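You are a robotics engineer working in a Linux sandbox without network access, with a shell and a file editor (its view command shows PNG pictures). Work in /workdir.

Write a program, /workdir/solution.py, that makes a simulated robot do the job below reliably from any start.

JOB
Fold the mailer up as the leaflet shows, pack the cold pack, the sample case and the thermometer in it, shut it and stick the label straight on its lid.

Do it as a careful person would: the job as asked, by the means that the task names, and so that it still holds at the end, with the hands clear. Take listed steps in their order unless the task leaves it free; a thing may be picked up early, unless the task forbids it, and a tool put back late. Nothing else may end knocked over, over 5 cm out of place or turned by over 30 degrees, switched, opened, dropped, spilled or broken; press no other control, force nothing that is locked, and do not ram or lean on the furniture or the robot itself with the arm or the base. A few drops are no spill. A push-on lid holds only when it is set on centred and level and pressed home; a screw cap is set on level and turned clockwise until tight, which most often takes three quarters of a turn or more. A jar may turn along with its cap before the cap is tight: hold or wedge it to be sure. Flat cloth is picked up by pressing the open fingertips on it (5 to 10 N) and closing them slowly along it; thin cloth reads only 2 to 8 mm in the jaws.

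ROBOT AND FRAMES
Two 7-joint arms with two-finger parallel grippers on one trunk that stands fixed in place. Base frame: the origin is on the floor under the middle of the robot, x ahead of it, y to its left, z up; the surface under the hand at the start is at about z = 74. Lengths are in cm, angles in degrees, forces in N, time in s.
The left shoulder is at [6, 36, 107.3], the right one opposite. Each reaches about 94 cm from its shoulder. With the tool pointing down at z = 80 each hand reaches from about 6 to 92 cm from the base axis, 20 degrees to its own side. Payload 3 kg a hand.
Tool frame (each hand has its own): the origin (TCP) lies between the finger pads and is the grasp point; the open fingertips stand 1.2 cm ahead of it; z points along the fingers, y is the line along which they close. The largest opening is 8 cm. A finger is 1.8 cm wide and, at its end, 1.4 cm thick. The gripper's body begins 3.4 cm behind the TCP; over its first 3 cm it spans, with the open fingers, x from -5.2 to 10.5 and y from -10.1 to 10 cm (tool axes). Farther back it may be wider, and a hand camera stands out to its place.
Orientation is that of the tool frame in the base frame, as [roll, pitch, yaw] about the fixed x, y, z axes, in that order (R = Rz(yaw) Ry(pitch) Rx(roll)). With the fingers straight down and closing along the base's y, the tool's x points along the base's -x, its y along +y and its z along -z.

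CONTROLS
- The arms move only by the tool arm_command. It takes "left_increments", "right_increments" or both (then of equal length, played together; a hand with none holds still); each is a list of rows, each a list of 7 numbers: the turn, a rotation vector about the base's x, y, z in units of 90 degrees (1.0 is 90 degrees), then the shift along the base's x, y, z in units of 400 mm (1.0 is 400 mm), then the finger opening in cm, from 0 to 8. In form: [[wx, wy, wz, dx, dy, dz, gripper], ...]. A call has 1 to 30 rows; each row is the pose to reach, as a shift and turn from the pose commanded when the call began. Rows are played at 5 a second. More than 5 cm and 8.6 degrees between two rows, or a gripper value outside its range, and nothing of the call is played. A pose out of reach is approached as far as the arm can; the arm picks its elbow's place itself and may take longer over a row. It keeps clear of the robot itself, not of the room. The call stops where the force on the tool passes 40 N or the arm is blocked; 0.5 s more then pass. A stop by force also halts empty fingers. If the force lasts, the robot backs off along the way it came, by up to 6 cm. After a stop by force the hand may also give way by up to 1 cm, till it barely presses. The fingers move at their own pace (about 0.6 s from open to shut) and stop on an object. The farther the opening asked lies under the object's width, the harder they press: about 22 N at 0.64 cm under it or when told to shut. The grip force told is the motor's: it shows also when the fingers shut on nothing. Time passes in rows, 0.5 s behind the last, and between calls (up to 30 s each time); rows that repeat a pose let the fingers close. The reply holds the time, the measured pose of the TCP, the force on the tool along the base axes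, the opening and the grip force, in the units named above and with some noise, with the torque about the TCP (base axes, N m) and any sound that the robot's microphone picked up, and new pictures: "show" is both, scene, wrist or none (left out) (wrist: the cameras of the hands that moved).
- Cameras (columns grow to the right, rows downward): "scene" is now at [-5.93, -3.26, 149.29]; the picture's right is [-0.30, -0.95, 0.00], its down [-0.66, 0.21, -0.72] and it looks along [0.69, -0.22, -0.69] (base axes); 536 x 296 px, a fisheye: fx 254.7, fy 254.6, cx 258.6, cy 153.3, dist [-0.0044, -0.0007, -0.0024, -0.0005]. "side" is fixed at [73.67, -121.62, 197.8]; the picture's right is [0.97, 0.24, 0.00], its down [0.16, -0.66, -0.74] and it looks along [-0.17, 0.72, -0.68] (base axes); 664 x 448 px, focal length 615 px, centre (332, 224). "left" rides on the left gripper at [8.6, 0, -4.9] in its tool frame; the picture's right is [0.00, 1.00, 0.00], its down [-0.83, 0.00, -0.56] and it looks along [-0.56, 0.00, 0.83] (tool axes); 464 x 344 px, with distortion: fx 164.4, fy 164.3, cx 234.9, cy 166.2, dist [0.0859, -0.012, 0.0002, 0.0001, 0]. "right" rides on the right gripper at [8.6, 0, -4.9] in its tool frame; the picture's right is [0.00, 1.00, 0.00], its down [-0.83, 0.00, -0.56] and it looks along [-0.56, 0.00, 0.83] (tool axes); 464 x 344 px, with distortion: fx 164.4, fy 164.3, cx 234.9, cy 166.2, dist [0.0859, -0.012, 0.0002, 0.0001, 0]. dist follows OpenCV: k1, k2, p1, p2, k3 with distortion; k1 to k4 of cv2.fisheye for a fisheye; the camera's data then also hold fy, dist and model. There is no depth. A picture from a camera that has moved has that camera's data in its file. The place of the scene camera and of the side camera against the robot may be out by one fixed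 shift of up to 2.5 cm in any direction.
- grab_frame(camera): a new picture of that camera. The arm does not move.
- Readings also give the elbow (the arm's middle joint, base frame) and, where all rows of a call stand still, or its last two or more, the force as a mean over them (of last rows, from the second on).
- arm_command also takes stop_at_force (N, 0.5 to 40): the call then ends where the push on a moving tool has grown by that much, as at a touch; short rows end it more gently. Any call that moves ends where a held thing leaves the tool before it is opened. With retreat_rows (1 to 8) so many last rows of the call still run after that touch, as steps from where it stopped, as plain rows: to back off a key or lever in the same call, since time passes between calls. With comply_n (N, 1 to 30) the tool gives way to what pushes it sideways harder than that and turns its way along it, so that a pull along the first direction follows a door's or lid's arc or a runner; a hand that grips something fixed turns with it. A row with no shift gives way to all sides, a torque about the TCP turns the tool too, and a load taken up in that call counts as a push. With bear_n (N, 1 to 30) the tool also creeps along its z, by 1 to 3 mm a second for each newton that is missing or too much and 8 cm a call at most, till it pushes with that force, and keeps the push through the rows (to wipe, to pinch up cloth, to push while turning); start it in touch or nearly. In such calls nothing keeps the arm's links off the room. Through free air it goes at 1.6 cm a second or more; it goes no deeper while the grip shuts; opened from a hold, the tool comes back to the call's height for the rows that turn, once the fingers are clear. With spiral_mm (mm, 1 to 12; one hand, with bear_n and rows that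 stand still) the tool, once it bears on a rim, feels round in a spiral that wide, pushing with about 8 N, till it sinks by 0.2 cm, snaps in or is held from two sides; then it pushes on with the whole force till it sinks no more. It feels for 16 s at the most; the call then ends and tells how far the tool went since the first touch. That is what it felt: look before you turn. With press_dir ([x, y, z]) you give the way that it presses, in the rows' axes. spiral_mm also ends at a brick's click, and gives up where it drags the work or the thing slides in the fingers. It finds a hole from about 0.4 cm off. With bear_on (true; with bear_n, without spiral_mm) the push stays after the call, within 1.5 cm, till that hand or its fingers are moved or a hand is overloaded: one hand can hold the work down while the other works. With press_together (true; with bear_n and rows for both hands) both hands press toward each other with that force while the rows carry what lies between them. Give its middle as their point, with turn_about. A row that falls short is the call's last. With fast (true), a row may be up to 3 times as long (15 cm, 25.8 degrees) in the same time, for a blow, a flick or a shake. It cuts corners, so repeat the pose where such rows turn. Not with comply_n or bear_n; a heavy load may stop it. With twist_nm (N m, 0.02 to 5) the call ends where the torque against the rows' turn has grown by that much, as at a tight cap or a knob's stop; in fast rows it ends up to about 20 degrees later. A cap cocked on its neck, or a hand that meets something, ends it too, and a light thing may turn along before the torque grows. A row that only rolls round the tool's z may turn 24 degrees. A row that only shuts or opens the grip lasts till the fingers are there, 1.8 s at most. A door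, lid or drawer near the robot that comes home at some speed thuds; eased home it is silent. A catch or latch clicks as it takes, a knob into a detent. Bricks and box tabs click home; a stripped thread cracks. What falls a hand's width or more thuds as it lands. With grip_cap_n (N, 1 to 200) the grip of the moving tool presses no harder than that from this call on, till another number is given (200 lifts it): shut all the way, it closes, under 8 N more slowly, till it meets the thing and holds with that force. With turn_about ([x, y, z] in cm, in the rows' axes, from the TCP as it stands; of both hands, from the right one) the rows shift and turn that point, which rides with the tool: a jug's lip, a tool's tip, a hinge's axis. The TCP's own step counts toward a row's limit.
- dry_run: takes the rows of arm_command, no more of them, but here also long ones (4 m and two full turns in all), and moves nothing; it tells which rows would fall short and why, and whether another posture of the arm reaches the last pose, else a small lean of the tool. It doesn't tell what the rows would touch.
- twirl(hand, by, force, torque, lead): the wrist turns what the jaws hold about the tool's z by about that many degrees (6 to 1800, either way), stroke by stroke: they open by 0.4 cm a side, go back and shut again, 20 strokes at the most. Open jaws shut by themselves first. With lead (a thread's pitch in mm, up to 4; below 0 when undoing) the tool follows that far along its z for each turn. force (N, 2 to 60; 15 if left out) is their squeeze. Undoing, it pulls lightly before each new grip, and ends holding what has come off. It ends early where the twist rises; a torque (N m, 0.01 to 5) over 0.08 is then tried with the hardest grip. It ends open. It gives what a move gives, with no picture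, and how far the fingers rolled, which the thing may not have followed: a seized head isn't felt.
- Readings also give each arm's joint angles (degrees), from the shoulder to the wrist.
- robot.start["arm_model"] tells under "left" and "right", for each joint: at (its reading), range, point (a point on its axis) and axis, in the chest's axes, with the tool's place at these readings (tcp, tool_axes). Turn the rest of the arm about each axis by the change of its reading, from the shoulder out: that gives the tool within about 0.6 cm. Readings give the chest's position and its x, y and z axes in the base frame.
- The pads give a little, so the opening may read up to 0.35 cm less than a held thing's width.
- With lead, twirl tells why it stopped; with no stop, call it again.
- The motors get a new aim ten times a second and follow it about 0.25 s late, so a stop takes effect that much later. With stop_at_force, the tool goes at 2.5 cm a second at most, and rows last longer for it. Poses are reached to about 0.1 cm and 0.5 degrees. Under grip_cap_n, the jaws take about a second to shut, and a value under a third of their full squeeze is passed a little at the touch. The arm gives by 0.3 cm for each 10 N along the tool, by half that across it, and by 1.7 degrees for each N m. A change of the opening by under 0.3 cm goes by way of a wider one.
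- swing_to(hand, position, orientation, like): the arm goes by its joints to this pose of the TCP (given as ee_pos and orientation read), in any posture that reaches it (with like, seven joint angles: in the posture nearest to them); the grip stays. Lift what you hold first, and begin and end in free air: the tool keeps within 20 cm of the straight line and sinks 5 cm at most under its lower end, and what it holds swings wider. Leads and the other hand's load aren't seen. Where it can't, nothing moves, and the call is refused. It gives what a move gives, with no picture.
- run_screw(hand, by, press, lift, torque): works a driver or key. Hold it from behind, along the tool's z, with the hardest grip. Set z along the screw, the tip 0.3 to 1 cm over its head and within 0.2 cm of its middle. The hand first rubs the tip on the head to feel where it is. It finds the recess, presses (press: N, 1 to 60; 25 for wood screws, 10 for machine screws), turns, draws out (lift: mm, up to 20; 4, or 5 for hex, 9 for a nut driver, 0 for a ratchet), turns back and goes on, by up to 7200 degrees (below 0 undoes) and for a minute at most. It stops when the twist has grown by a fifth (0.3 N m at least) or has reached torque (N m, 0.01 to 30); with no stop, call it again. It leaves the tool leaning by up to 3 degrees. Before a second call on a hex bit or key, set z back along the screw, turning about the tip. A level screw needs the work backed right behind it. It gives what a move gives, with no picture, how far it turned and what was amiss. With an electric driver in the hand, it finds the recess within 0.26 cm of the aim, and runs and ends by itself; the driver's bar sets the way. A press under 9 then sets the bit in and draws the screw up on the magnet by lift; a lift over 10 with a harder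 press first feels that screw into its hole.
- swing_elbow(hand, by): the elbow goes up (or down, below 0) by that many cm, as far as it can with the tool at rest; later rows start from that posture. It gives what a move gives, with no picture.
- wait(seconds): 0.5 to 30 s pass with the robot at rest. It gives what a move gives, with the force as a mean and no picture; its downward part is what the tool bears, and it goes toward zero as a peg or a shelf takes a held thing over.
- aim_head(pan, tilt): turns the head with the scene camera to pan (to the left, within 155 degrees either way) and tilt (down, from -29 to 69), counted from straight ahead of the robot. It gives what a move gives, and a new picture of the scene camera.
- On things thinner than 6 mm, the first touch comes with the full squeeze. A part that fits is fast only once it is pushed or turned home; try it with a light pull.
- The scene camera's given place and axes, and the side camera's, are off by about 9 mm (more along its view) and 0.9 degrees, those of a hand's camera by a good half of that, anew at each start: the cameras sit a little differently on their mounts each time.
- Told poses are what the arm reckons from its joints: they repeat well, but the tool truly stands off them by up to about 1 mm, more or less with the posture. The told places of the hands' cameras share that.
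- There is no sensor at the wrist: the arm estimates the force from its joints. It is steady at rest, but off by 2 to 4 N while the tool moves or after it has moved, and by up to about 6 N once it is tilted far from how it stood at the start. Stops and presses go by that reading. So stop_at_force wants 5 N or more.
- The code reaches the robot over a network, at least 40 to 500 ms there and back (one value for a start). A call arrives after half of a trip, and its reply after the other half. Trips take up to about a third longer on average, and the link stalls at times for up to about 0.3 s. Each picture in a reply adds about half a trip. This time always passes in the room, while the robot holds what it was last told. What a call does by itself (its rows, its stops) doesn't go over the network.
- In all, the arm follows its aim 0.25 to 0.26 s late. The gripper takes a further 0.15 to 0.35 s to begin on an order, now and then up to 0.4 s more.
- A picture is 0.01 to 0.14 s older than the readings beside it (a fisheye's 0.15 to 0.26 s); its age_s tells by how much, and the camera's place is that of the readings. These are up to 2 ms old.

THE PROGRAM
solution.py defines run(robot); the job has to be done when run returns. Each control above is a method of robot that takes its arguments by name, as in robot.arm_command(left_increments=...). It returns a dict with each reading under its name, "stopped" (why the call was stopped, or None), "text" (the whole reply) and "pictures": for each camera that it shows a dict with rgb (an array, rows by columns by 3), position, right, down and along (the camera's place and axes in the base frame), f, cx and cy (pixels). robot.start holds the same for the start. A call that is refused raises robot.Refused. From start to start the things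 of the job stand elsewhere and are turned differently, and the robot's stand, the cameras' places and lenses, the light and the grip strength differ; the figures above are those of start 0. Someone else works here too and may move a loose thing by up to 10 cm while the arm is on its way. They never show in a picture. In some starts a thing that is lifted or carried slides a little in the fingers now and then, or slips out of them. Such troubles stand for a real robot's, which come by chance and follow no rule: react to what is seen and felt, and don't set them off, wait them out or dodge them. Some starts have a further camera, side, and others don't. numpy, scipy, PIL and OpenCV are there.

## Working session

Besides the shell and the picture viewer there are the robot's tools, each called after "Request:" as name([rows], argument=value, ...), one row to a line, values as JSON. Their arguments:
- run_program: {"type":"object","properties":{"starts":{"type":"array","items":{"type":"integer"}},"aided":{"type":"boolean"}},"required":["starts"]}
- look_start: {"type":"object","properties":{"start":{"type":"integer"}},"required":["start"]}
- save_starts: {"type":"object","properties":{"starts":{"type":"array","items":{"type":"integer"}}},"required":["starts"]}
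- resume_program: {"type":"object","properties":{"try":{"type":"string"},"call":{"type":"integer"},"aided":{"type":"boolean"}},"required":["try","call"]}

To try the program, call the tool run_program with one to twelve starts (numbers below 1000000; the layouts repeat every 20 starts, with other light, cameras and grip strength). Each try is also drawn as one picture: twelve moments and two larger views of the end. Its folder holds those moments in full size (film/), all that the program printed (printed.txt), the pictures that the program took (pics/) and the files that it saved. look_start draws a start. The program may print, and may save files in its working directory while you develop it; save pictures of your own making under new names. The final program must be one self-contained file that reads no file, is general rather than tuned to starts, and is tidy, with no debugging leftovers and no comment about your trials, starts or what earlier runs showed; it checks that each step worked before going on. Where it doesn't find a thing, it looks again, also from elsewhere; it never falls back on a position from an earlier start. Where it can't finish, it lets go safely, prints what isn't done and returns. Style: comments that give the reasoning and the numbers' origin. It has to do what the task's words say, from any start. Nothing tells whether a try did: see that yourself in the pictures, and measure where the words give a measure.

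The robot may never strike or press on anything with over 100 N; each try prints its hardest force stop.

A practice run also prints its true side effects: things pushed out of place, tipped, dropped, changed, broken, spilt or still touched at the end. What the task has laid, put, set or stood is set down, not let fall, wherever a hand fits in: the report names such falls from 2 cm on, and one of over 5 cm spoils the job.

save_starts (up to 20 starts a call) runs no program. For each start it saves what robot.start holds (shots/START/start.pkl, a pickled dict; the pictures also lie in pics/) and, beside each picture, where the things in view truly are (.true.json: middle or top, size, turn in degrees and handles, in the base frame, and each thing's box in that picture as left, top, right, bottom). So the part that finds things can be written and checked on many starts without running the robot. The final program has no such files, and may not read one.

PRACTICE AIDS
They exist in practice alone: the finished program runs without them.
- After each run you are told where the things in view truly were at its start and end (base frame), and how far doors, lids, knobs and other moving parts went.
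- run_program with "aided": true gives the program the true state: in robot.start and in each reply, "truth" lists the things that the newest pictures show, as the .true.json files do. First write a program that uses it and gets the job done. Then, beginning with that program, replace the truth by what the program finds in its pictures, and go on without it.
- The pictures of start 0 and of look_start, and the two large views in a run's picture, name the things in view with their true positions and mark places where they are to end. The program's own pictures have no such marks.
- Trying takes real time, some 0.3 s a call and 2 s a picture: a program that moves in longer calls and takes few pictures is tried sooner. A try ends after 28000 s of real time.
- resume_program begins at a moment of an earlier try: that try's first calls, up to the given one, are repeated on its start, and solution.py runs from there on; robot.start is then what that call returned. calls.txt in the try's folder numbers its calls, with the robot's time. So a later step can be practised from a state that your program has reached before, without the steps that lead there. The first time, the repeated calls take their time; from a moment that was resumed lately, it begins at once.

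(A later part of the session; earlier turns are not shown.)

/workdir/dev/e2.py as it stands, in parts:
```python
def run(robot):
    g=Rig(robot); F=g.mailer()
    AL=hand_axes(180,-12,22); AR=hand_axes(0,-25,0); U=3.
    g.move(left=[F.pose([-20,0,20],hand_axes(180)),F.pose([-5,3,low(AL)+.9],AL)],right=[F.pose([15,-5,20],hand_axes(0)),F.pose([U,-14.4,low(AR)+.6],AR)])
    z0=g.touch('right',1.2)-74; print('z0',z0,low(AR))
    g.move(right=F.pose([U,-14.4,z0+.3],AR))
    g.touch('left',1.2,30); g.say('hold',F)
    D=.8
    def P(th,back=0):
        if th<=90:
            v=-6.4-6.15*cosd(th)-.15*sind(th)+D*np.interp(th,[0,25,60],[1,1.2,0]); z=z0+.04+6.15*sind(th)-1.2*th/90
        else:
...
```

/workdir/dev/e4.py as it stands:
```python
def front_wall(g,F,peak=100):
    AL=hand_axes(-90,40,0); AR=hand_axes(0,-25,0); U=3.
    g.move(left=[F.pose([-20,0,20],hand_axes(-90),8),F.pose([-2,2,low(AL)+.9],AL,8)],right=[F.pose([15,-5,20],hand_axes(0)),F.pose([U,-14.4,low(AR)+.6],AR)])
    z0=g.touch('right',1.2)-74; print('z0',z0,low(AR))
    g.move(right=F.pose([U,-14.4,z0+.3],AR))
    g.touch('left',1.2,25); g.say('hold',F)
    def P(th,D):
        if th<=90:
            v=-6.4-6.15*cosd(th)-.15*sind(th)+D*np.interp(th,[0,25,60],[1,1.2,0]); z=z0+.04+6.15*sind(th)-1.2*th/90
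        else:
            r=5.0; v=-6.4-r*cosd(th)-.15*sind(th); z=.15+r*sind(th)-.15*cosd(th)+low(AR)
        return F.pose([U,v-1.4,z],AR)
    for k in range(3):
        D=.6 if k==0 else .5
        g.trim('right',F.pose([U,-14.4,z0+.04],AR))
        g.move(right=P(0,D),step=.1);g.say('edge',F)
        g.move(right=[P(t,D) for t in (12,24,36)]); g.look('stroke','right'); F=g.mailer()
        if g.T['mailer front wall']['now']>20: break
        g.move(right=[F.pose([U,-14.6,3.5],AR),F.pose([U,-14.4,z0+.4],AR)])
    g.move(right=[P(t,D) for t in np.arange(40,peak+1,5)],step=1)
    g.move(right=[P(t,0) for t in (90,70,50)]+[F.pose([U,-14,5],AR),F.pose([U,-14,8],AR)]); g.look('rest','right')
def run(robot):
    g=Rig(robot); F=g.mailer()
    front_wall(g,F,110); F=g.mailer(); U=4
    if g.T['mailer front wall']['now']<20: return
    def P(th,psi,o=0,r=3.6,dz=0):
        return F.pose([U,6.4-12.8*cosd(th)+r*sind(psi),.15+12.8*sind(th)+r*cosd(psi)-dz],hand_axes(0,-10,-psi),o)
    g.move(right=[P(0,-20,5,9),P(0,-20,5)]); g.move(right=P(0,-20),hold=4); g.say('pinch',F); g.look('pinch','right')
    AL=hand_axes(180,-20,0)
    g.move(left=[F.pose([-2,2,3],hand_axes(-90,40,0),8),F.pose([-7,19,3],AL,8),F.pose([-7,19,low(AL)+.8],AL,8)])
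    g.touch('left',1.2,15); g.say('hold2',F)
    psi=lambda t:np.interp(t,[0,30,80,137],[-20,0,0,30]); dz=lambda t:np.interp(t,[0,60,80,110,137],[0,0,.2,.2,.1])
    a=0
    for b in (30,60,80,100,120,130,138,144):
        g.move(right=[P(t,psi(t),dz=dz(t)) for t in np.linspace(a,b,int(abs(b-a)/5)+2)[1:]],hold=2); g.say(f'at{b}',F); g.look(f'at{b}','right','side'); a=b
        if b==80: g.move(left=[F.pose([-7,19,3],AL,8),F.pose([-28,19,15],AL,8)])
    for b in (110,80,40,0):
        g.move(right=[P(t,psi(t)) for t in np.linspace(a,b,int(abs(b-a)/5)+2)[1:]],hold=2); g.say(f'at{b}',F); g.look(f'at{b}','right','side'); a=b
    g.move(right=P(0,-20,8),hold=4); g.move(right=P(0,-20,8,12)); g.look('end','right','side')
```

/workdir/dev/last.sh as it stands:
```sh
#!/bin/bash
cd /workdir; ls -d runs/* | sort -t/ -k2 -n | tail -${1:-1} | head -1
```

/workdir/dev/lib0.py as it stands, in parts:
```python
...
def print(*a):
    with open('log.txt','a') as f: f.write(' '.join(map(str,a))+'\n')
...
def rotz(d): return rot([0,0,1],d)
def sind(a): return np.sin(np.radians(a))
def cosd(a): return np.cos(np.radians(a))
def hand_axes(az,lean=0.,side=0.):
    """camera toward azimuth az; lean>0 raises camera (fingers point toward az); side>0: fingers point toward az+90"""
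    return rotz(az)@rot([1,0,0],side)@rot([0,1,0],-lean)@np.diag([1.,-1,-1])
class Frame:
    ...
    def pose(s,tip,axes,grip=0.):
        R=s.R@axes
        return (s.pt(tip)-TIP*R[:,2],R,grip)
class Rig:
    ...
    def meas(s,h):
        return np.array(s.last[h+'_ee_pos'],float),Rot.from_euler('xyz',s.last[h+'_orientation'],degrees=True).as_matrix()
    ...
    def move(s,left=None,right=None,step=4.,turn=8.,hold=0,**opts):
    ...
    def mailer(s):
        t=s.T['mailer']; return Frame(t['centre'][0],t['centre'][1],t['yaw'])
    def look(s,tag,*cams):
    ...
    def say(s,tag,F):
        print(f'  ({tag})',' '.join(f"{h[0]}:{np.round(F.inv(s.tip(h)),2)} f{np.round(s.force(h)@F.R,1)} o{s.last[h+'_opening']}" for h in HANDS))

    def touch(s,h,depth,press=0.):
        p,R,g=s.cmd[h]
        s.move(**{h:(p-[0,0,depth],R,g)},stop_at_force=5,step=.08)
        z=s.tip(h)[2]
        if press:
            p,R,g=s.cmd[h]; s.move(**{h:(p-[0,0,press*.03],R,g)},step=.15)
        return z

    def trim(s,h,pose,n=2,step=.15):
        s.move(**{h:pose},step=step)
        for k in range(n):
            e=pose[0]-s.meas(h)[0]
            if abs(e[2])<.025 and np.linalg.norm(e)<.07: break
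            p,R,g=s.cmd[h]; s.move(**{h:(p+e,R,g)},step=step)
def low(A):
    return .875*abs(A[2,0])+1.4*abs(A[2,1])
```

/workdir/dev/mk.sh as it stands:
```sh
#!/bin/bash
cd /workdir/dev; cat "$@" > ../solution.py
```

Request:
run_program(starts=[18], aided=true)

```text
start 18: the program ran to its end; ended at 36 s after 23 calls; force stops 1, the hardest at 40 N; side effects: send box is still touched; picture: runs/017_start18/film.png
truly, at the start (base frame, cm): mailer middle [39.9, 3.3, 74.1], turned -88.0 degrees; cold pack middle [38.3, 47.2, 74.9], turned 113.0 degrees; mailer inside top [40.3, 3.3, 74.3], turned -88.0 degrees; sample case middle [56.4, 30.2, 75.0], turned 134.0 degrees; thermometer middle [36.6, 33.5, 74.8], turned 62.0 degrees; label middle [60.3, -27.2, 81.5], turned -114.0 degrees; mailer leaflet middle [83.6, -1.7, 87.3], turned -92.0 degrees; mailer right lid wing middle [59.4, -7.4, 74.1], turned to 0.0 degrees (shut 90.0, open 0.0); mailer tuck flap middle [67.8, 4.5, 74.1], turned to -0.0 degrees (shut 90.0, open 0.0); mailer lid middle [58.8, 4.1, 74.1], turned to 0.0 degrees (shut 90.0, open 0.0); mailer right back ear middle [49.8, -9.1, 74.1], turned to 0.0 degrees (shut 90.0, open 0.0); mailer back wall middle [49.5, 3.7, 74.1], turned to -0.0 degrees (shut 90.0, open 0.0); mailer left lid wing middle [58.5, 15.6, 74.1], turned to 0.0 degrees (shut 90.0, open 0.0); label feeder middle [63.5, -28.6, 77.7], turned -114.0 degrees; mailer left inner wall middle [39.0, 23.7, 74.1], turned to 0.0 degrees (shut 90.0, open 0.0); mailer right outer wall middle [40.5, -10.2, 74.1], turned to 0.0 degrees (shut 90.0, open 0.0)
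truly, at the end (base frame, cm): mailer middle [41.9, 3.4, 74.1], turned -86.0 degrees; cold pack middle [38.3, 47.2, 74.9], turned 113.0 degrees; mailer inside top [42.3, 3.4, 74.3], turned -86.0 degrees; sample case middle [56.4, 30.2, 75.0], turned 134.0 degrees; thermometer middle [36.6, 33.5, 74.8], turned 62.0 degrees; label middle [60.3, -27.2, 81.5], turned -114.0 degrees; mailer back wall middle [51.4, 4.1, 74.1], turned to -0.0 degrees (shut 90.0, open 0.0); mailer front wall middle [32.4, 2.8, 74.2], turned to 1.1 degrees (shut 90.0, open 0.0); mailer left outer wall middle [41.0, 16.9, 74.2], turned to 0.0 degrees (shut 90.0, open 0.0); mailer right front ear middle [33.4, -10.1, 74.2], turned to 0.0 degrees (shut 90.0, open 0.0); mailer left back ear middle [50.4, 16.9, 74.2], turned to 0.0 degrees (shut 90.0, open 0.0); mailer left front ear middle [31.6, 15.6, 74.2], turned to 0.0 degrees (shut 90.0, open 0.0); mailer left wall top middle [40.7, 20.4, 74.2], turned to -0.0 degrees (shut 90.0, open 0.0); mailer right outer wall middle [42.8, -10.0, 74.2], turned to 0.0 degrees (shut 90.0, open 0.0); mailer right back ear middle [52.2, -8.8, 74.2], turned to 0.0 degrees (shut 90.0, open 0.0); mailer lid middle [60.8, 4.7, 74.2], turned to 0.0 degrees (shut 90.0, open 0.0)
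truly, parts that move: mailer right lid wing turns from 90 (shut) to 0 (open) degrees: 0 at the start, 0 to 0 on the way, 0 at the end; mailer tuck flap turns from 90 (shut) to 0 (open) degrees: -0 at the start, -0 to -0 on the way, -0 at the end; mailer lid turns from 90 (shut) to 0 (open) degrees: 0 at the start, 0 to 0.1 on the way, 0 at the end; mailer right back ear turns from 90 (shut) to 0 (open) degrees: 0 at the start, 0 to 0 on the way, 0 at the end; mailer back wall turns from 90 (shut) to 0 (open) degrees: -0 at the start, -0 to -0 on the way, -0 at the end; mailer left lid wing turns from 90 (shut) to 0 (open) degrees: 0 at the start, 0 to 0 on the way, 0 at the end; mailer left inner wall turns from 90 (shut) to 0 (open) degrees: 0 at the start, 0 to 0 on the way, 0 at the end; mailer right outer wall turns from 90 (shut) to 0 (open) degrees: 0 at the start, 0 to 0 on the way, 0 at the end
```

```bash
cd /workdir; cat $(dev/last.sh)/log.txt | cut -c1-250
```

```text
z0 0.37979184745201167 0.36979097902311203
  (hold) l:[-2.05  1.99  0.89] f[-3.6 -6.9 26.5] o7.99 r:[  3.   -14.45   0.66] f[ 0.2  1.6 -1.3] o0.0
   RESYNC right 0.6 stopped in row 7 (left hand): the force on the tool passed its limit at 40 N (the readings are from after the stop); the commanded pose is now the measured one
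  (edge) l:[-2.05  2.04  0.92] f[ 1. -0.  4.] o7.99 r:[  3.   -13.94   0.49] f[-0.1  1.  -1.6] o0.0
[stroke] t=16.4 M [40.7, 3.4, 74.1] -87.0 0 
  (edge) l:[-1.96  1.28  0.89] f[ 1.3 -0.2  4.3] o7.99 r:[  3.03 -13.51   0.43] f[-0.7 -1.1 -0.5] o0.0
[stroke] t=22.5 M [41.3, 3.4, 74.1] -87.0 0 FW=1
  (edge) l:[-1.99  0.67  0.88] f[ 2.  -0.2  2.8] o7.99 r:[  3.04 -13.48   0.38] f[-1.5  0.1 -0.7] o0.0
[stroke] t=28.7 M [41.9, 3.4, 74.1] -86.0 0 FW=1
[rest] t=35.9 M [41.9, 3.4, 74.1] -86.0 0 FW=1
```

```bash
cd /workdir/dev; cat > e6.py <<'E'
def run(robot):
    g=Rig(robot); F=g.mailer()
    AL=hand_axes(-90,40,0); U=3.
    def C(v,z,side,o=8,lean=-20):
        A=hand_axes(0,lean,side)   # pad corner of outer finger, camera side (lowest)
        return F.pose(np.array([U,v,z])-A@[.875,o/2,0],A,o)
    g.move(left=[F.pose([-20,0,20],hand_axes(-90),8),F.pose([-3,3,low(AL)+.9],AL,8)],right=[F.pose([15,-5,20],hand_axes(0),8),C(-13,.7,3)])
    g.touch('right',1.2); p,R=g.meas('right'); z0=(p+R@[.875,4,1.2])[2]-74; print('z0',z0)
    g.move(right=C(-13,z0+.3,3))
    g.touch('left',1.2,26); g.say('hold',F)
    g.move(right=[C(-13,z0+2,3),C(-13,z0+.3,3)]*2,step=.1); g.say('idle',F)
    p,R,o=g.cmd['left']; g.move(left=(p+[0,0,1.2],R,o)); g.touch('left',1.2,12); g.say('hold',F)
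    def P(th,D): return C(-6.4-(6.15-D)*cosd(th),z0+.04+6.15*sind(th),3+min(th,20))
    for D in (.2,.35,.5):
        g.trim('right',C(-13,z0+.04,3)); g.say('hover',F)
        g.move(right=P(0,D),step=.1);g.say('edge',F)
        g.move(right=P(10,D)); g.say('10',F); g.look('stroke','right')
        g.move(right=P(20,D)); g.say('20',F); g.look('stroke','right')
        g.move(right=P(30,D)); g.say('30',F); g.look('stroke','right')
        g.move(right=P(40,D)); g.say('40',F); g.look('stroke','right'); F=g.mailer()
        if g.T['mailer front wall']['now']>20: break
        g.move(right=[C(-13.3,4,20),C(-13,z0+.4,3)])
E
./mk.sh lib0.py e6.py
```

```text
(no output)
```

Request:
run_program(starts=[18], aided=true)

```text
start 18: the program ran to its end; ended at 67 s after 50 calls; force stops 0; side effects: send box is still touched; picture: runs/018_start18/film.png
truly, at the start (base frame, cm): mailer middle [39.9, 3.3, 74.1], turned -88.0 degrees; cold pack middle [38.3, 47.2, 74.9], turned 113.0 degrees; mailer inside top [40.3, 3.3, 74.3], turned -88.0 degrees; sample case middle [56.4, 30.2, 75.0], turned 134.0 degrees; thermometer middle [36.6, 33.5, 74.8], turned 62.0 degrees; label middle [60.3, -27.2, 81.5], turned -114.0 degrees; mailer leaflet middle [83.6, -1.7, 87.3], turned -92.0 degrees; mailer right lid wing middle [59.4, -7.4, 74.1], turned to 0.0 degrees (shut 90.0, open 0.0); mailer tuck flap middle [67.8, 4.5, 74.1], turned to -0.0 degrees (shut 90.0, open 0.0); mailer lid middle [58.8, 4.1, 74.1], turned to 0.0 degrees (shut 90.0, open 0.0); mailer right back ear middle [49.8, -9.1, 74.1], turned to 0.0 degrees (shut 90.0, open 0.0); mailer back wall middle [49.5, 3.7, 74.1], turned to -0.0 degrees (shut 90.0, open 0.0); mailer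 left lid wing middle [58.5, 15.6, 74.1], turned to 0.0 degrees (shut 90.0, open 0.0); label feeder middle [63.5, -28.6, 77.7], turned -114.0 degrees; mailer left inner wall middle [39.0, 23.7, 74.1], turned to 0.0 degrees (shut 90.0, open 0.0); mailer right outer wall middle [40.5, -10.2, 74.1], turned to 0.0 degrees (shut 90.0, open 0.0)
truly, at the end (base frame, cm): mailer middle [40.7, 3.3, 74.1], turned -86.0 degrees; cold pack middle [38.3, 47.2, 74.9], turned 113.0 degrees; mailer inside top [41.1, 3.3, 74.3], turned -86.0 degrees; sample case middle [56.4, 30.2, 75.0], turned 134.0 degrees; thermometer middle [36.6, 33.5, 74.8], turned 62.0 degrees; label middle [60.3, -27.2, 81.5], turned -114.0 degrees; mailer front wall middle [31.2, 2.6, 74.2], turned to 1.2 degrees (shut 90.0, open 0.0); mailer back wall middle [50.2, 4.0, 74.1], turned to 0.0 degrees (shut 90.0, open 0.0); mailer right front ear middle [32.2, -10.2, 74.2], turned to -0.0 degrees (shut 90.0, open 0.0); mailer left outer wall middle [39.7, 16.8, 74.2], turned to 0.0 degrees (shut 90.0, open 0.0); mailer left back ear middle [49.2, 16.8, 74.2], turned to 0.0 degrees (shut 90.0, open 0.0); mailer right outer wall middle [41.7, -10.2, 74.2], turned to 0.0 degrees (shut 90.0, open 0.0); mailer left wall top middle [39.5, 20.2, 74.2], turned to -0.0 degrees (shut 90.0, open 0.0); mailer left front ear middle [30.4, 15.4, 74.2], turned to 0.0 degrees (shut 90.0, open 0.0); mailer lid middle [59.6, 4.7, 74.2], turned to 0.0 degrees (shut 90.0, open 0.0); mailer right back ear middle [51.0, -8.8, 74.2], turned to 0.0 degrees (shut 90.0, open 0.0)
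truly, parts that move: mailer right lid wing turns from 90 (shut) to 0 (open) degrees: 0 at the start, 0 to 0 on the way, 0 at the end; mailer tuck flap turns from 90 (shut) to 0 (open) degrees: -0 at the start, -0 to -0 on the way, -0 at the end; mailer lid turns from 90 (shut) to 0 (open) degrees: 0 at the start, 0 to 0 on the way, 0 at the end; mailer right back ear turns from 90 (shut) to 0 (open) degrees: 0 at the start, 0 to 0 on the way, 0 at the end; mailer back wall turns from 90 (shut) to 0 (open) degrees: -0 at the start, -0 to -0 on the way, 0 at the end; mailer left lid wing turns from 90 (shut) to 0 (open) degrees: 0 at the start, 0 to 0 on the way, 0 at the end; mailer left inner wall turns from 90 (shut) to 0 (open) degrees: 0 at the start, 0 to 0 on the way, 0 at the end; mailer right outer wall turns from 90 (shut) to 0 (open) degrees: 0 at the start, 0 to 0 on the way, 0 at the end
```

```bash
cd /workdir; cat $(dev/last.sh)/log.txt | cut -c1-250
```

```text
z0 0.0814814797518153
  (hold) l:[-3.01  2.92  0.88] f[-2.9 -6.2 26.2] o7.99 r:[ 2.18 -9.09  0.88] f[-0.5  2.1 -0.7] o7.99
  (idle) l:[-2.99  2.96  0.88] f[-1.7 -4.6 24.9] o7.99 r:[ 2.19 -9.02  0.95] f[-0.9  0.5 -0.6] o7.99
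  (hold) l:[-2.99  2.94  0.9 ] f[-0.3 -3.1 13.7] o7.99 r:[ 2.19 -9.    0.95] f[-1.1  0.5 -0.6] o7.99
  (hover) l:[-2.99  2.94  0.9 ] f[-0.1 -2.6 13.2] o7.99 r:[ 2.16 -9.03  0.59] f[-1.1  0.7  0.2] o7.99
  (edge) l:[-2.98  3.07  0.89] f[ 0.9 -0.4 12.1] o7.99 r:[ 2.2  -8.56  0.59] f[-0.5 -3.6  0. ] o7.99
  (10) l:[-2.98  3.13  0.91] f[ 1.8  1.1 10.1] o7.99 r:[ 2.18 -8.39  2.44] f[-0.3  0.8 -2. ] o7.99
[stroke] t=38.7 M [40.1, 3.3, 74.1] -87.0 0 FW=1
  (20) l:[-2.98  3.13  0.91] f[1.6 0.9 9.8] o7.99 r:[ 2.07 -8.42  3.91] f[ 1.   1.6 -2.3] o7.99
[stroke] t=40.3 M [40.1, 3.3, 74.1] -87.0 0 FW=1
  (30) l:[-2.98  3.13  0.91] f[ 0.9  0.5 10.7] o7.99 r:[ 2.07 -7.95  4.91] f[ 0.1  1.1 -1.8] o7.99
[stroke] t=41.2 M [40.1, 3.3, 74.1] -87.0 0 FW=1
  (40) l:[-2.98  3.13  0.91] f[ 0.5  0.5 10.1] o7.99 r:[ 2.1  -7.34  5.73] f[-0.1 -0.3 -2.4] o7.99
[stroke] t=42.1 M [40.1, 3.3, 74.1] -87.0 0 FW=1
  (hover) l:[-2.93  2.97  0.91] f[ 2.3  0.8 10.7] o7.99 r:[ 2.12 -9.11  0.63] f[-1.5  1.5 -0.3] o7.99
  (edge) l:[-2.95  3.03  0.89] f[ 2.2  1.9 10.4] o7.99 r:[ 2.14 -8.5   0.47] f[ 0.2 -4.6  1.2] o7.99
  (10) l:[-2.94  3.01  0.89] f[ 2.5  2.8 10. ] o7.99 r:[ 2.14 -8.23  2.22] f[-0.8  1.  -2.4] o7.99
[stroke] t=50.3 M [40.4, 3.3, 74.1] -87.0 0 FW=1
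  (20) l:[-2.96  2.94  0.89] f[ 2.   2.2 10.4] o7.99 r:[ 2.16 -8.19  3.94] f[-1.2  1.  -1.7] o7.99
[stroke] t=51.5 M [40.4, 3.3, 74.1] -87.0 0 FW=1
  (30) l:[-2.96  2.94  0.89] f[ 0.8  1.8 11.2] o7.99 r:[ 2.18 -7.77  4.87] f[-1.1  0.5 -1.6] o7.99
[stroke] t=52.4 M [40.4, 3.3, 74.1] -87.0 0 FW=1
  (40) l:[-2.96  2.94  0.89] f[ 0.8  1.7 11.3] o7.99 r:[ 2.12 -7.23  5.71] f[-1.8  0.3 -2.2] o7.99
[stroke] t=53.4 M [40.4, 3.3, 74.1] -87.0 0 FW=1
  (hover) l:[-2.98  2.6   0.89] f[ 0.8  0.4 11.3] o7.99 r:[ 2.21 -9.11  0.58] f[0.6 1.1 0.5] o7.99
  (edge) l:[-3.    2.78  0.88] f[1.2 3.4 9.8] o7.99 r:[ 2.17 -8.41  0.49] f[ 3.  -6.7  1.3] o7.99
  (10) l:[-2.95  2.69  0.89] f[1.7 2.4 9.2] o7.99 r:[ 2.12 -8.02  2.25] f[-0.1  0.8 -1.2] o7.99
[stroke] t=61.8 M [40.7, 3.3, 74.1] -86.0 0 FW=1
  (20) l:[-2.95  2.66  0.89] f[1.8 1.9 9.1] o7.99 r:[ 2.15 -8.05  3.9 ] f[-0.   1.5 -1.7] o7.99
[stroke] t=62.9 M [40.7, 3.3, 74.1] -86.0 0 FW=1
  (30) l:[-2.95  2.66  0.89] f[1.1 2.7 9.5] o7.99 r:[ 2.11 -7.69  4.91] f[-0.4  0.9 -1.9] o7.99
[stroke] t=64.0 M [40.7, 3.3, 74.1] -86.0 0 FW=1
  (40) l:[-2.95  2.66  0.89] f[ 0.6  2.5 10.8] o7.99 r:[ 2.06 -7.14  5.82] f[-0.   1.3 -2.3] o7.99
[stroke] t=65.0 M [40.7, 3.3, 74.1] -86.0 0 FW=1
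```

```bash
cd /workdir/dev; sed -i "s/f\"={t\['now'\]:.0f}\"/f\"={t['now']:.1f}\"/" lib0.py; cat > e7.py <<'E'
def run(robot):
    g=Rig(robot); F=g.mailer()
    AL=hand_axes(180,-20,0); U=2.5
    def C(v,z,lean,yaw,side=0):
        A=rotz(yaw)@hand_axes(0,lean,side)   # corner A: inner (x=-.875), toward +v
        return F.pose(np.array([U,v,z])-A@[-.875,-1.4,0],A)
    g.move(left=[F.pose([-20,0,20],hand_axes(180),8),F.pose([-6,4.6,low(AL)+.9],AL,8)],right=[F.pose([15,-5,20],hand_axes(0)),C(-13.1,.5,2,-8)])
    g.touch('right',1.2); p,R=g.meas('right'); z0=(p+R@[-.875,-1.4,1.2])[2]-74; print('z0',z0)
    g.move(right=C(-13.1,z0+.3,2,-8))
    g.touch('left',1.2,16); g.say('hold',F)
    # creep test
    for yaw in (0,-8):
        g.trim('right',C(-13.1,z0+.04,2,yaw)); g.say('hover',F)
        g.move(right=C(-12.55+.4,z0+.04,2,yaw),step=.15);g.say('edge',F)
        g.move(right=C(-12.55+.55,z0+.04+.9,2,yaw),step=.5); g.say('up',F); g.look('up','right')
        for k in range(3): robot.wait(seconds=1.5); g.look('w','right')
        F=g.mailer(); g.move(right=[C(-13.1,z0+1,2,yaw),C(-13.1,z0+.3,2,yaw)])
    g.trim('right',C(-13.1,z0+.04,2,-8)); g.say('hover',F)
    g.move(right=C(-12.55+.4,z0+.04,2,-8),step=.15);g.say('edge',F)
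    g.move(right=[C(-12.55+.5,z0+.04+.7,-15,-8),C(-12.55+.55,z0+.04+1.1,-30,-4),C(-12.55+.3,z0+.04+1.1,-30,8,5)]); g.say('screwed',F); g.look('up','right')
    for k in range(2): robot.wait(seconds=1.5); g.look('w','right')
E
./mk.sh lib0.py e7.py
```

```text
(no output)
```

Request:
run_program(starts=[18], aided=true)

```text
start 18: the program ran to its end; ended at 48 s after 39 calls; force stops 1, the hardest at 40 N; side effects: send box back is still touched; picture: runs/019_start18/film.png
truly, at the start (base frame, cm): mailer middle [39.9, 3.3, 74.1], turned -88.0 degrees; cold pack middle [38.3, 47.2, 74.9], turned 113.0 degrees; mailer inside top [40.3, 3.3, 74.3], turned -88.0 degrees; sample case middle [56.4, 30.2, 75.0], turned 134.0 degrees; thermometer middle [36.6, 33.5, 74.8], turned 62.0 degrees; label middle [60.3, -27.2, 81.5], turned -114.0 degrees; mailer leaflet middle [83.6, -1.7, 87.3], turned -92.0 degrees; mailer right lid wing middle [59.4, -7.4, 74.1], turned to 0.0 degrees (shut 90.0, open 0.0); mailer tuck flap middle [67.8, 4.5, 74.1], turned to -0.0 degrees (shut 90.0, open 0.0); mailer lid middle [58.8, 4.1, 74.1], turned to 0.0 degrees (shut 90.0, open 0.0); mailer right back ear middle [49.8, -9.1, 74.1], turned to 0.0 degrees (shut 90.0, open 0.0); mailer back wall middle [49.5, 3.7, 74.1], turned to -0.0 degrees (shut 90.0, open 0.0); mailer left lid wing middle [58.5, 15.6, 74.1], turned to 0.0 degrees (shut 90.0, open 0.0); label feeder middle [63.5, -28.6, 77.7], turned -114.0 degrees; mailer left inner wall middle [39.0, 23.7, 74.1], turned to 0.0 degrees (shut 90.0, open 0.0); mailer right outer wall middle [40.5, -10.2, 74.1], turned to 0.0 degrees (shut 90.0, open 0.0)
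truly, at the end (base frame, cm): mailer middle [40.8, 3.3, 74.1], turned -85.0 degrees; cold pack middle [38.3, 47.2, 74.9], turned 113.0 degrees; mailer inside top [41.2, 3.3, 74.3], turned -85.0 degrees; sample case middle [56.4, 30.2, 75.0], turned 134.0 degrees; thermometer middle [36.6, 33.5, 74.8], turned 62.0 degrees; label middle [60.3, -27.2, 81.5], turned -114.0 degrees; mailer front wall middle [31.3, 2.5, 74.2], turned to 0.2 degrees (shut 90.0, open 0.0); mailer left outer wall middle [39.7, 16.8, 74.2], turned to 0.0 degrees (shut 90.0, open 0.0); mailer left back ear middle [49.2, 16.9, 74.2], turned to 0.1 degrees (shut 90.0, open 0.0); mailer back wall middle [50.4, 4.1, 74.1], turned to -0.0 degrees (shut 90.0, open 0.0); mailer right front ear middle [32.5, -10.3, 74.2], turned to 0.0 degrees (shut 90.0, open 0.0); mailer left wall top middle [39.4, 20.2, 74.2], turned to -0.0 degrees (shut 90.0, open 0.0); mailer left inner wall middle [39.1, 23.7, 74.2], turned to -0.0 degrees (shut 90.0, open 0.0); mailer left front ear middle [30.4, 15.4, 74.2], turned to 0.0 degrees (shut 90.0, open 0.0); mailer left lid wing middle [58.9, 16.4, 74.2], turned to 0.1 degrees (shut 90.0, open 0.0); mailer lid middle [59.7, 4.9, 74.2], turned to 0.0 degrees (shut 90.0, open 0.0)
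truly, parts that move: mailer right lid wing turns from 90 (shut) to 0 (open) degrees: 0 at the start, 0 to 0 on the way, 0 at the end; mailer tuck flap turns from 90 (shut) to 0 (open) degrees: -0 at the start, -0 to -0 on the way, -0 at the end; mailer lid turns from 90 (shut) to 0 (open) degrees: 0 at the start, 0 to 0 on the way, 0 at the end; mailer right back ear turns from 90 (shut) to 0 (open) degrees: 0 at the start, 0 to 0 on the way, 0 at the end; mailer back wall turns from 90 (shut) to 0 (open) degrees: -0 at the start, -0 to -0 on the way, -0 at the end; mailer left lid wing turns from 90 (shut) to 0 (open) degrees: 0 at the start, 0 to 0.1 on the way, 0.1 at the end; mailer left inner wall turns from 90 (shut) to 0 (open) degrees: 0 at the start, 0 to 0 on the way, -0 at the end; mailer right outer wall turns from 90 (shut) to 0 (open) degrees: 0 at the start, 0 to 0 on the way, 0 at the end
```

```bash
cd /workdir; cat $(dev/last.sh)/log.txt | cut -c1-250
```

```text
z0 0.010193947962392258
  (hold) l:[-6.06  4.55  0.62] f[-0.6 -3.6 13.9] o7.99 r:[  3.17 -14.58   0.35] f[0.4 1.8 1.1] o0.0
  (hover) l:[-6.06  4.55  0.62] f[-0.5 -3.2 13.1] o7.99 r:[  3.37 -14.51   0.1 ] f[0.  0.8 0.3] o0.0
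  (edge) l:[-6.06  4.68  0.61] f[-0.2  0.3 12.3] o7.99 r:[  3.42 -13.76   0.09] f[ 1.5 -4.7  1.8] o0.0
  (up) l:[-6.09  4.77  0.61] f[-0.7  1.9 11.7] o7.99 r:[  3.53 -13.54   0.87] f[ 1.6 -4.2 -1.3] o0.0
[up] t=17.7 M [40.2, 3.3, 74.2] -87.0 0 FW=6.8
[w] t=17.7 M [40.2, 3.3, 74.2] -87.0 0 FW=6.8
[w] t=17.7 M [40.2, 3.3, 74.2] -87.0 0 FW=6.8
[w] t=17.7 M [40.2, 3.3, 74.2] -87.0 0 FW=6.8
  (hover) l:[-6.02  4.53  0.6 ] f[-0.7  0.5 11.9] o7.99 r:[  3.2  -14.59   0.03] f[-0.7  0.9  1.6] o0.0
  (edge) l:[-6.02  4.56  0.6 ] f[-1.5  2.1 13.3] o7.99 r:[  3.25 -13.98   0.06] f[ 0.9 -7.   3.3] o0.0
  (up) l:[-6.02  4.6   0.6 ] f[-0.7  2.9 13.6] o7.99 r:[  3.28 -13.77   0.85] f[ 1.4 -5.2 -1.2] o0.0
[up] t=31.4 M [40.4, 3.3, 74.1] -86.0 0 FW=7.4
[w] t=31.4 M [40.4, 3.3, 74.1] -86.0 0 FW=7.4
[w] t=31.4 M [40.4, 3.3, 74.1] -86.0 0 FW=7.4
[w] t=31.4 M [40.4, 3.3, 74.1] -86.0 0 FW=7.4
  (hover) l:[-5.95  4.49  0.6 ] f[-0.5  2.1 13.7] o7.99 r:[  3.18 -14.61   0.08] f[0.1 1.5 1. ] o0.0
  (edge) l:[-5.95  4.49  0.6 ] f[ 0.   2.9 12.4] o7.96 r:[  3.28 -13.99   0.07] f[ 1.6 -7.7  2.8] o0.0
   RESYNC right 0.89 stopped in row 2 (left hand): the force on the tool passed its limit at 40 N (the readings are from after the stop); the commanded pose is now the measured one
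  (screwed) l:[-5.93  4.52  0.63] f[ 1.9 -0.2  4.6] o7.99 r:[  3.35 -13.89   0.09] f[-0.4  1.4  0.4] o0.0
[up] t=43.2 M [40.8, 3.3, 74.1] -85.0 0 
[w] t=43.2 M [40.8, 3.3, 74.1] -85.0 0 
[w] t=43.2 M [40.8, 3.3, 74.1] -85.0 0 
```

```bash
cd /workdir/dev
python3 - <<'E'
s=open('e4.py').read()
i=s.index('def run')
s='''def front_wall(g,F,peak=100):
    AL=hand_axes(180,-20,0); U=2.
    def C(v,z,lean,yaw,side=0):
        A=rotz(yaw)@hand_axes(0,lean,side)   # corner A: inner (x=-.875), toward +v
        return F.pose(np.array([U,v,z])-A@[-.875,-1.4,0],A)
    g.move(left=[F.pose([-20,0,20],hand_axes(180),8),F.pose([-5,4.6,low(AL)+.9],AL,8)],right=[F.pose([15,-5,20],hand_axes(0)),C(-13.1,.5,2,-8)])
    g.touch('right',1.2); p,R=g.meas('right'); z0=(p+R@[-.875,-1.4,1.2])[2]-74; print('z0',z0)
    g.move(right=C(-13.1,z0+.3,2,-8))
    g.touch('left',1.2,14); g.say('hold',F)
    g.trim('right',C(-13.1,z0+.06,2,-8)); g.say('hover',F)
    g.move(right=C(-12.55+.35,z0+.06,2,-8),step=.1);g.say('edge',F)
    g.move(right=C(-12.55+.55,z0+1.0,2,-8),step=.2); g.say('up',F); g.look('up','right')
    g.move(right=C(-12.55+.7,z0+1.25,-28,-8),step=.2,turn=3); g.say('roll',F); g.look('up','right')
    g.move(right=C(-12.55+.5,z0+1.3,-28,6,8),step=.2,turn=3); g.say('screwed',F); g.look('up','right')
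    F=g.mailer()
    def P(th):
        A=hand_axes(0,-25,np.interp(th,[10,30,60,90],[8,25,20,0]))
        e=np.array([U+1,-6.4-6.15*cosd(th)-.15*sind(th),.15+6.15*sind(th)-.15*cosd(th)])
        if th>90: return F.pose([U+1,-6.4-5*cosd(th)-.15*sind(th)-1.4,.15+5*sind(th)-.15*cosd(th)+low(A)],A)
        return F.pose(e-A@[0,-1.4,-np.interp(th,[10,30],[.7,1.2])],A)
    g.move(right=[P(t) for t in (20,30,40)],step=.5); g.say('40',F); g.look('40','right')
    g.move(right=[P(t) for t in np.arange(45,peak+1,5)],step=1); g.say('peak',F); g.look('peak','right')
    AR=hand_axes(0,-25,0)
    g.move(right=[P(t) for t in (90,70,50)]+[F.pose([U,-14,5],AR),F.pose([U,-14,8],AR)]); g.look('rest','right')
'''+s[i:]
s=s.replace("F.pose([-2,2,3],hand_axes(-90,40,0),8)","F.pose([-5,4.6,3],AL,8)")
open('e4.py','w').write(s)
E
./mk.sh lib0.py e4.py
```

```text
(no output)
```

Request:
run_program(starts=[18], aided=true)

```text
start 18: the program ran to its end; ended at 27 s after 21 calls; force stops 0; side effects: send box is still touched; send box back is still touched; picture: runs/020_start18/film.png
truly, at the start (base frame, cm): mailer middle [39.9, 3.3, 74.1], turned -88.0 degrees; cold pack middle [38.3, 47.2, 74.9], turned 113.0 degrees; mailer inside top [40.3, 3.3, 74.3], turned -88.0 degrees; sample case middle [56.4, 30.2, 75.0], turned 134.0 degrees; thermometer middle [36.6, 33.5, 74.8], turned 62.0 degrees; label middle [60.3, -27.2, 81.5], turned -114.0 degrees; mailer leaflet middle [83.6, -1.7, 87.3], turned -92.0 degrees; mailer right lid wing middle [59.4, -7.4, 74.1], turned to 0.0 degrees (shut 90.0, open 0.0); mailer tuck flap middle [67.8, 4.5, 74.1], turned to -0.0 degrees (shut 90.0, open 0.0); mailer lid middle [58.8, 4.1, 74.1], turned to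 0.0 degrees (shut 90.0, open 0.0); mailer right back ear middle [49.8, -9.1, 74.1], turned to 0.0 degrees (shut 90.0, open 0.0); mailer back wall middle [49.5, 3.7, 74.1], turned to -0.0 degrees (shut 90.0, open 0.0); mailer left lid wing middle [58.5, 15.6, 74.1], turned to 0.0 degrees (shut 90.0, open 0.0); label feeder middle [63.5, -28.6, 77.7], turned -114.0 degrees; mailer left inner wall middle [39.0, 23.7, 74.1], turned to 0.0 degrees (shut 90.0, open 0.0); mailer right outer wall middle [40.5, -10.2, 74.1], turned to 0.0 degrees (shut 90.0, open 0.0)
truly, at the end (base frame, cm): mailer middle [40.2, 3.4, 74.1], turned -87.0 degrees; cold pack middle [38.3, 47.2, 74.9], turned 113.0 degrees; mailer inside top [40.6, 3.4, 74.3], turned -87.0 degrees; sample case middle [56.4, 30.2, 75.0], turned 134.0 degrees; thermometer middle [36.6, 33.5, 74.8], turned 62.0 degrees; label middle [60.3, -27.2, 81.5], turned -114.0 degrees; mailer front wall middle [30.7, 2.8, 74.2], turned to 0.0 degrees (shut 90.0, open 0.0); mailer back wall middle [49.8, 3.9, 74.1], turned to -0.0 degrees (shut 90.0, open 0.0); mailer left back ear middle [49.0, 16.7, 74.2], turned to 0.0 degrees (shut 90.0, open 0.0); mailer left outer wall middle [39.5, 16.8, 74.2], turned to 0.0 degrees (shut 90.0, open 0.0); mailer right front ear middle [31.5, -10.0, 74.2], turned to 0.0 degrees (shut 90.0, open 0.0); mailer left wall top middle [39.3, 20.3, 74.2], turned to -0.0 degrees (shut 90.0, open 0.0); mailer right outer wall middle [41.0, -10.1, 74.1], turned to 0.0 degrees (shut 90.0, open 0.0); mailer lid middle [59.2, 4.4, 74.1], turned to 0.0 degrees (shut 90.0, open 0.0); mailer left inner wall middle [39.2, 23.7, 74.2], turned to -0.0 degrees (shut 90.0, open 0.0); mailer left front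 ear middle [30.1, 15.7, 74.2], turned to 0.0 degrees (shut 90.0, open 0.0)
truly, parts that move: mailer right lid wing turns from 90 (shut) to 0 (open) degrees: 0 at the start, 0 to 0 on the way, 0 at the end; mailer tuck flap turns from 90 (shut) to 0 (open) degrees: -0 at the start, -0 to -0 on the way, -0 at the end; mailer lid turns from 90 (shut) to 0 (open) degrees: 0 at the start, 0 to 0 on the way, 0 at the end; mailer right back ear turns from 90 (shut) to 0 (open) degrees: 0 at the start, 0 to 0 on the way, 0 at the end; mailer back wall turns from 90 (shut) to 0 (open) degrees: -0 at the start, -0 to -0 on the way, -0 at the end; mailer left lid wing turns from 90 (shut) to 0 (open) degrees: 0 at the start, 0 to 0 on the way, 0 at the end; mailer left inner wall turns from 90 (shut) to 0 (open) degrees: 0 at the start, 0 to 0 on the way, -0 at the end; mailer right outer wall turns from 90 (shut) to 0 (open) degrees: 0 at the start, 0 to 0 on the way, 0 at the end
```

```bash
cd /workdir; cat $(dev/last.sh)/log.txt | cut -c1-250
```

```text
z0 0.03019394796240249
  (hold) l:[-5.07  4.55  0.62] f[-0.8 -2.8 14.2] o7.99 r:[  2.66 -14.61   0.3 ] f[-0.1  1.9  0.6] o0.0
  (hover) l:[-5.07  4.55  0.62] f[-0.5 -2.5 13.8] o7.99 r:[  2.68 -14.64   0.08] f[-0.6  2.4  0.7] o0.0
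  (edge) l:[-5.12  4.66  0.61] f[-1.3  0.2 13.1] o7.99 r:[  2.74 -13.82   0.1 ] f[ 1.3 -2.1  1.6] o0.0
  (up) l:[-5.13  4.69  0.61] f[-1.6  1.1 13.1] o7.99 r:[  2.77 -13.66   0.94] f[ 1.2 -2.6 -2.2] o0.0
[up] t=18.5 M [40.2, 3.3, 74.2] -87.0 0 FW=7.6
  (roll) l:[-5.13  4.71  0.61] f[-1.   0.9 13.3] o7.99 r:[  2.53 -13.25   1.09] f[-0.7  0.5 -0.1] o0.0
[up] t=21.6 M [40.3, 3.3, 74.1] -87.0 0 
   TEXT ['right hand out of reach, approached as far as the arm can: row 2 (row 2: joint 6 at its end (1 is at the shoulder); short by 0.3 cm and 3.0 degrees)']
  (screwed) l:[-5.13  4.71  0.6 ] f[-1.5  0.9 14.3] o7.99 r:[  2.61 -13.35   1.16] f[-0.7  1.1 -1.9] o0.0
[up] t=22.7 M [40.3, 3.3, 74.1] -87.0 0 
   TEXT ['right hand out of reach, approached as far as the arm can: row 1 (row 1: joint 6 at its end (1 is at the shoulder); short by 0.1 cm and 5.0 degrees)']
   RESYNC right 1.7 None
  (40) l:[-5.07  4.39  0.6 ] f[-1.3  1.1 13.9] o7.99 r:[  2.37 -13.68   1.25] f[-0.9  1.3 -1.6] o0.0
[40] t=23.7 M [40.3, 3.3, 74.1] -87.0 0 
   TEXT ['right hand out of reach, approached as far as the arm can: row 1 (row 1: joint 6 at its end (1 is at the shoulder); short by 0.6 cm and 7.0 degrees)']
   RESYNC right 8.45 None
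  (peak) l:[-5.07  4.39  0.6 ] f[-1.3  1.1 13.7] o7.99 r:[  2.26 -13.58   1.37] f[-0.5  1.  -1.6] o0.0
[peak] t=24.6 M [40.3, 3.3, 74.1] -87.0 0 
   TEXT ['right hand out of reach, approached as far as the arm can: row 5 (row 5: joint 6 at its end (1 is at the shoulder); short by 0.8 cm and 3.0 degrees)']
   RESYNC right 5.25 None
[rest] t=26.4 M [40.2, 3.4, 74.1] -87.0 0 
```

```bash
cd /workdir/dev; cat > e8.py <<'E'
def run(robot):
    g=Rig(robot); F=g.mailer()
    AL=hand_axes(180,-20,0); U=2.5
    def C(v,z,side,o=8,close=None):
        A=hand_axes(0,0,side)   # bottom edge of outer pad
        return F.pose(np.array([U,v,z])-A@[0,o/2,0],A,o if close is None else close)
    g.move(left=[F.pose([-20,0,20],hand_axes(180),8),F.pose([-5,4.6,low(AL)+.9],AL,8)],right=[F.pose([15,-5,20],hand_axes(0),8),C(-13,.7,3)])
    g.touch('right',1.2); p,R=g.meas('right'); z0=(p+R@[0,4,1.2])[2]-74; print('z0',z0)
    g.move(right=C(-13,z0+.3,3))
    g.touch('left',1.2,24); g.say('hold',F)
    for cap in (1.5,2.5,3.5):
        g.trim('right',C(-13,z0+.04,3)); g.say('hover',F)
        p,R,o=g.cmd['right']
        g.move(right=(p,R,0),hold=3,grip_cap_n=cap);g.say(f'edge{cap}',F); print(g.last['right_grip_force'])
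        for dz in (.7,1.5,2.3,3):
            g.move(right=(p+[0,0,dz]+F.R@[0,6.15-np.sqrt(6.15**2-dz**2),0],R,0),step=.2); g.say(dz,F); g.look('stroke','right')
            if g.T['mailer front wall']['now']<4: break
        F=g.mailer()
        g.move(right=[C(-12,4,3),C(-13.3,4,3),C(-13,z0+.4,3)],grip_cap_n=200); g.look('rest','right')
E
./mk.sh lib0.py e8.py
```

```text
(no output)
```

Request:
run_program(starts=[18], aided=true)

```text
start 18: the program ran to its end; ended at 45 s after 27 calls; force stops 1, the hardest at 40 N; side effects: send box is still touched; picture: runs/021_start18/film.png
truly, at the start (base frame, cm): mailer middle [39.9, 3.3, 74.1], turned -88.0 degrees; cold pack middle [38.3, 47.2, 74.9], turned 113.0 degrees; mailer inside top [40.3, 3.3, 74.3], turned -88.0 degrees; sample case middle [56.4, 30.2, 75.0], turned 134.0 degrees; thermometer middle [36.6, 33.5, 74.8], turned 62.0 degrees; label middle [60.3, -27.2, 81.5], turned -114.0 degrees; mailer leaflet middle [83.6, -1.7, 87.3], turned -92.0 degrees; mailer right lid wing middle [59.4, -7.4, 74.1], turned to 0.0 degrees (shut 90.0, open 0.0); mailer tuck flap middle [67.8, 4.5, 74.1], turned to -0.0 degrees (shut 90.0, open 0.0); mailer lid middle [58.8, 4.1, 74.1], turned to 0.0 degrees (shut 90.0, open 0.0); mailer right back ear middle [49.8, -9.1, 74.1], turned to 0.0 degrees (shut 90.0, open 0.0); mailer back wall middle [49.5, 3.7, 74.1], turned to -0.0 degrees (shut 90.0, open 0.0); mailer left lid wing middle [58.5, 15.6, 74.1], turned to 0.0 degrees (shut 90.0, open 0.0); label feeder middle [63.5, -28.6, 77.7], turned -114.0 degrees; mailer left inner wall middle [39.0, 23.7, 74.1], turned to 0.0 degrees (shut 90.0, open 0.0); mailer right outer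 wall middle [40.5, -10.2, 74.1], turned to 0.0 degrees (shut 90.0, open 0.0)
truly, at the end (base frame, cm): mailer middle [44.4, 4.0, 74.1], turned -77.0 degrees; cold pack middle [38.3, 47.2, 74.9], turned 113.0 degrees; mailer inside top [44.8, 4.1, 74.3], turned -77.0 degrees; sample case middle [56.4, 30.2, 75.0], turned 134.0 degrees; thermometer middle [36.6, 33.5, 74.8], turned 62.0 degrees; label middle [60.3, -27.2, 81.5], turned -114.0 degrees; mailer front wall middle [35.2, 1.8, 74.2], turned to 0.0 degrees (shut 90.0, open 0.0); mailer left outer wall middle [41.3, 17.1, 74.2], turned to 0.0 degrees (shut 90.0, open 0.0); mailer back wall middle [53.7, 6.2, 74.1], turned to 0.0 degrees (shut 90.0, open 0.0); mailer right front ear middle [38.2, -10.7, 74.2], turned to 0.0 degrees (shut 90.0, open 0.0); mailer left back ear middle [50.7, 18.6, 74.2], turned to 0.1 degrees (shut 90.0, open 0.0); mailer left wall top middle [40.5, 20.5, 74.2], turned to 0.0 degrees (shut 90.0, open 0.0); mailer left front ear middle [32.3, 14.3, 74.2], turned to 0.0 degrees (shut 90.0, open 0.0); mailer right outer wall middle [47.5, -9.2, 74.1], turned to 0.0 degrees (shut 90.0, open 0.0); mailer left inner wall middle [39.8, 23.8, 74.2], turned to 0.0 degrees (shut 90.0, open 0.0); mailer right wall top middle [48.3, -12.6, 74.2], turned to 0.0 degrees (shut 90.0, open 0.0)
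truly, parts that move: mailer right lid wing turns from 90 (shut) to 0 (open) degrees: 0 at the start, 0 to 0 on the way, 0 at the end; mailer tuck flap turns from 90 (shut) to 0 (open) degrees: -0 at the start, -0 to -0 on the way, -0 at the end; mailer lid turns from 90 (shut) to 0 (open) degrees: 0 at the start, 0 to 0 on the way, 0 at the end; mailer right back ear turns from 90 (shut) to 0 (open) degrees: 0 at the start, 0 to 0 on the way, 0 at the end; mailer back wall turns from 90 (shut) to 0 (open) degrees: -0 at the start, -0 to -0 on the way, 0 at the end; mailer left lid wing turns from 90 (shut) to 0 (open) degrees: 0 at the start, 0 to 0 on the way, 0 at the end; mailer left inner wall turns from 90 (shut) to 0 (open) degrees: 0 at the start, 0 to 0 on the way, 0 at the end; mailer right outer wall turns from 90 (shut) to 0 (open) degrees: 0 at the start, 0 to 0.1 on the way, 0 at the end
```

```bash
cd /workdir; cat $(dev/last.sh)/log.txt | cut -c1-250
```

```text
z0 0.0791650110721207
  (hold) l:[-5.04  4.54  0.62] f[-1.1 -4.5 22.5] o7.99 r:[ 2.5  -8.96  0.6 ] f[0.3 2.  0.6] o7.99
  (hover) l:[-5.04  4.54  0.62] f[-1.  -4.1 22. ] o7.99 r:[ 2.41 -9.06  0.36] f[-0.3  1.5  0.2] o7.99
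   RESYNC right 0.07 stopped in row 1 (left hand): the force on the tool passed its limit at 40 N (the readings are from after the stop); the commanded pose is now the measured one
  (edge1.5) l:[-5.05  4.66  0.63] f[-2.  -1.3  7.7] o7.99 r:[ 2.49 -8.96  0.38] f[-0.2  2.   0.6] o6.7
0.1
  (0.7) l:[-5.06  4.63  0.63] f[-0.5 -0.8  5.5] o7.99 r:[ 2.43 -9.03  1.05] f[-1.1  0.9 -0.2] o4.62
[stroke] t=19.1 M [40.5, 3.2, 74.1] -86.0 0 
[rest] t=20.6 M [40.4, 3.2, 74.1] -86.0 0 
  (hover) l:[-5.05  4.2   0.63] f[-0.8 -1.2  5.5] o7.99 r:[ 2.48 -9.04  0.32] f[-0.3 -0.5  0.2] o7.99
  (edge2.5) l:[-5.06  4.19  0.61] f[-0.6 -0.4  4.7] o7.99 r:[ 2.5  -9.04  0.38] f[-1.2 -0.4  0.4] o0.0
24.1
  (0.7) l:[-5.06  4.19  0.61] f[-0.8 -0.2  4.4] o7.99 r:[ 2.51 -9.02  1.04] f[-0.4  0.9 -0.7] o0.0
[stroke] t=29.6 M [42.5, 3.3, 74.1] -79.0 0 
[rest] t=31.6 M [42.5, 3.2, 74.1] -79.0 0 
  (hover) l:[-4.75  2.78  0.61] f[ 0.5 -1.3  5.7] o7.99 r:[ 2.54 -8.97  0.33] f[-1.1  2.  -0.2] o7.96
  (edge3.5) l:[-4.78  2.81  0.61] f[ 0.9 -0.6  4.2] o7.99 r:[ 2.52 -9.16  0.26] f[-0.  -3.8  0.2] o2.86
2.8
  (0.7) l:[-4.78  2.78  0.61] f[ 0.7 -1.8  4. ] o7.99 r:[ 2.52 -8.98  0.99] f[-0.   0.3 -0.1] o1.16
[stroke] t=43.5 M [44.4, 4.0, 74.1] -77.0 0 
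   TEXT ['right hand out of reach, approached as far as the arm can: row 1 (row 1: the arm would meet the other arm; short by 0.7 cm and 0.0 degrees)']
   RESYNC right 1.74 None
[rest] t=44.9 M [44.4, 4.0, 74.1] -77.0 0 
```

```bash
cd /workdir/dev; python3 - <<'E'
s=open('e8.py').read()
s=s.replace("AL=hand_axes(180,-20,0); U=2.5","AL=hand_axes(180,-12,22); U=3.").replace("F.pose([-20,0,20],hand_axes(180),8),F.pose([-5,4.6,low(AL)+.9],AL,8)","F.pose([-20,0,20],hand_axes(180)),F.pose([-5,3,low(AL)+.9],AL)").replace("1.2,24","1.2,28")
s=s.replace("hold=3,grip_cap_n=cap","grip_cap_n=cap")
open('e8.py','w').write(s)
E
./mk.sh lib0.py e8.py
```

```text
(no output)
```

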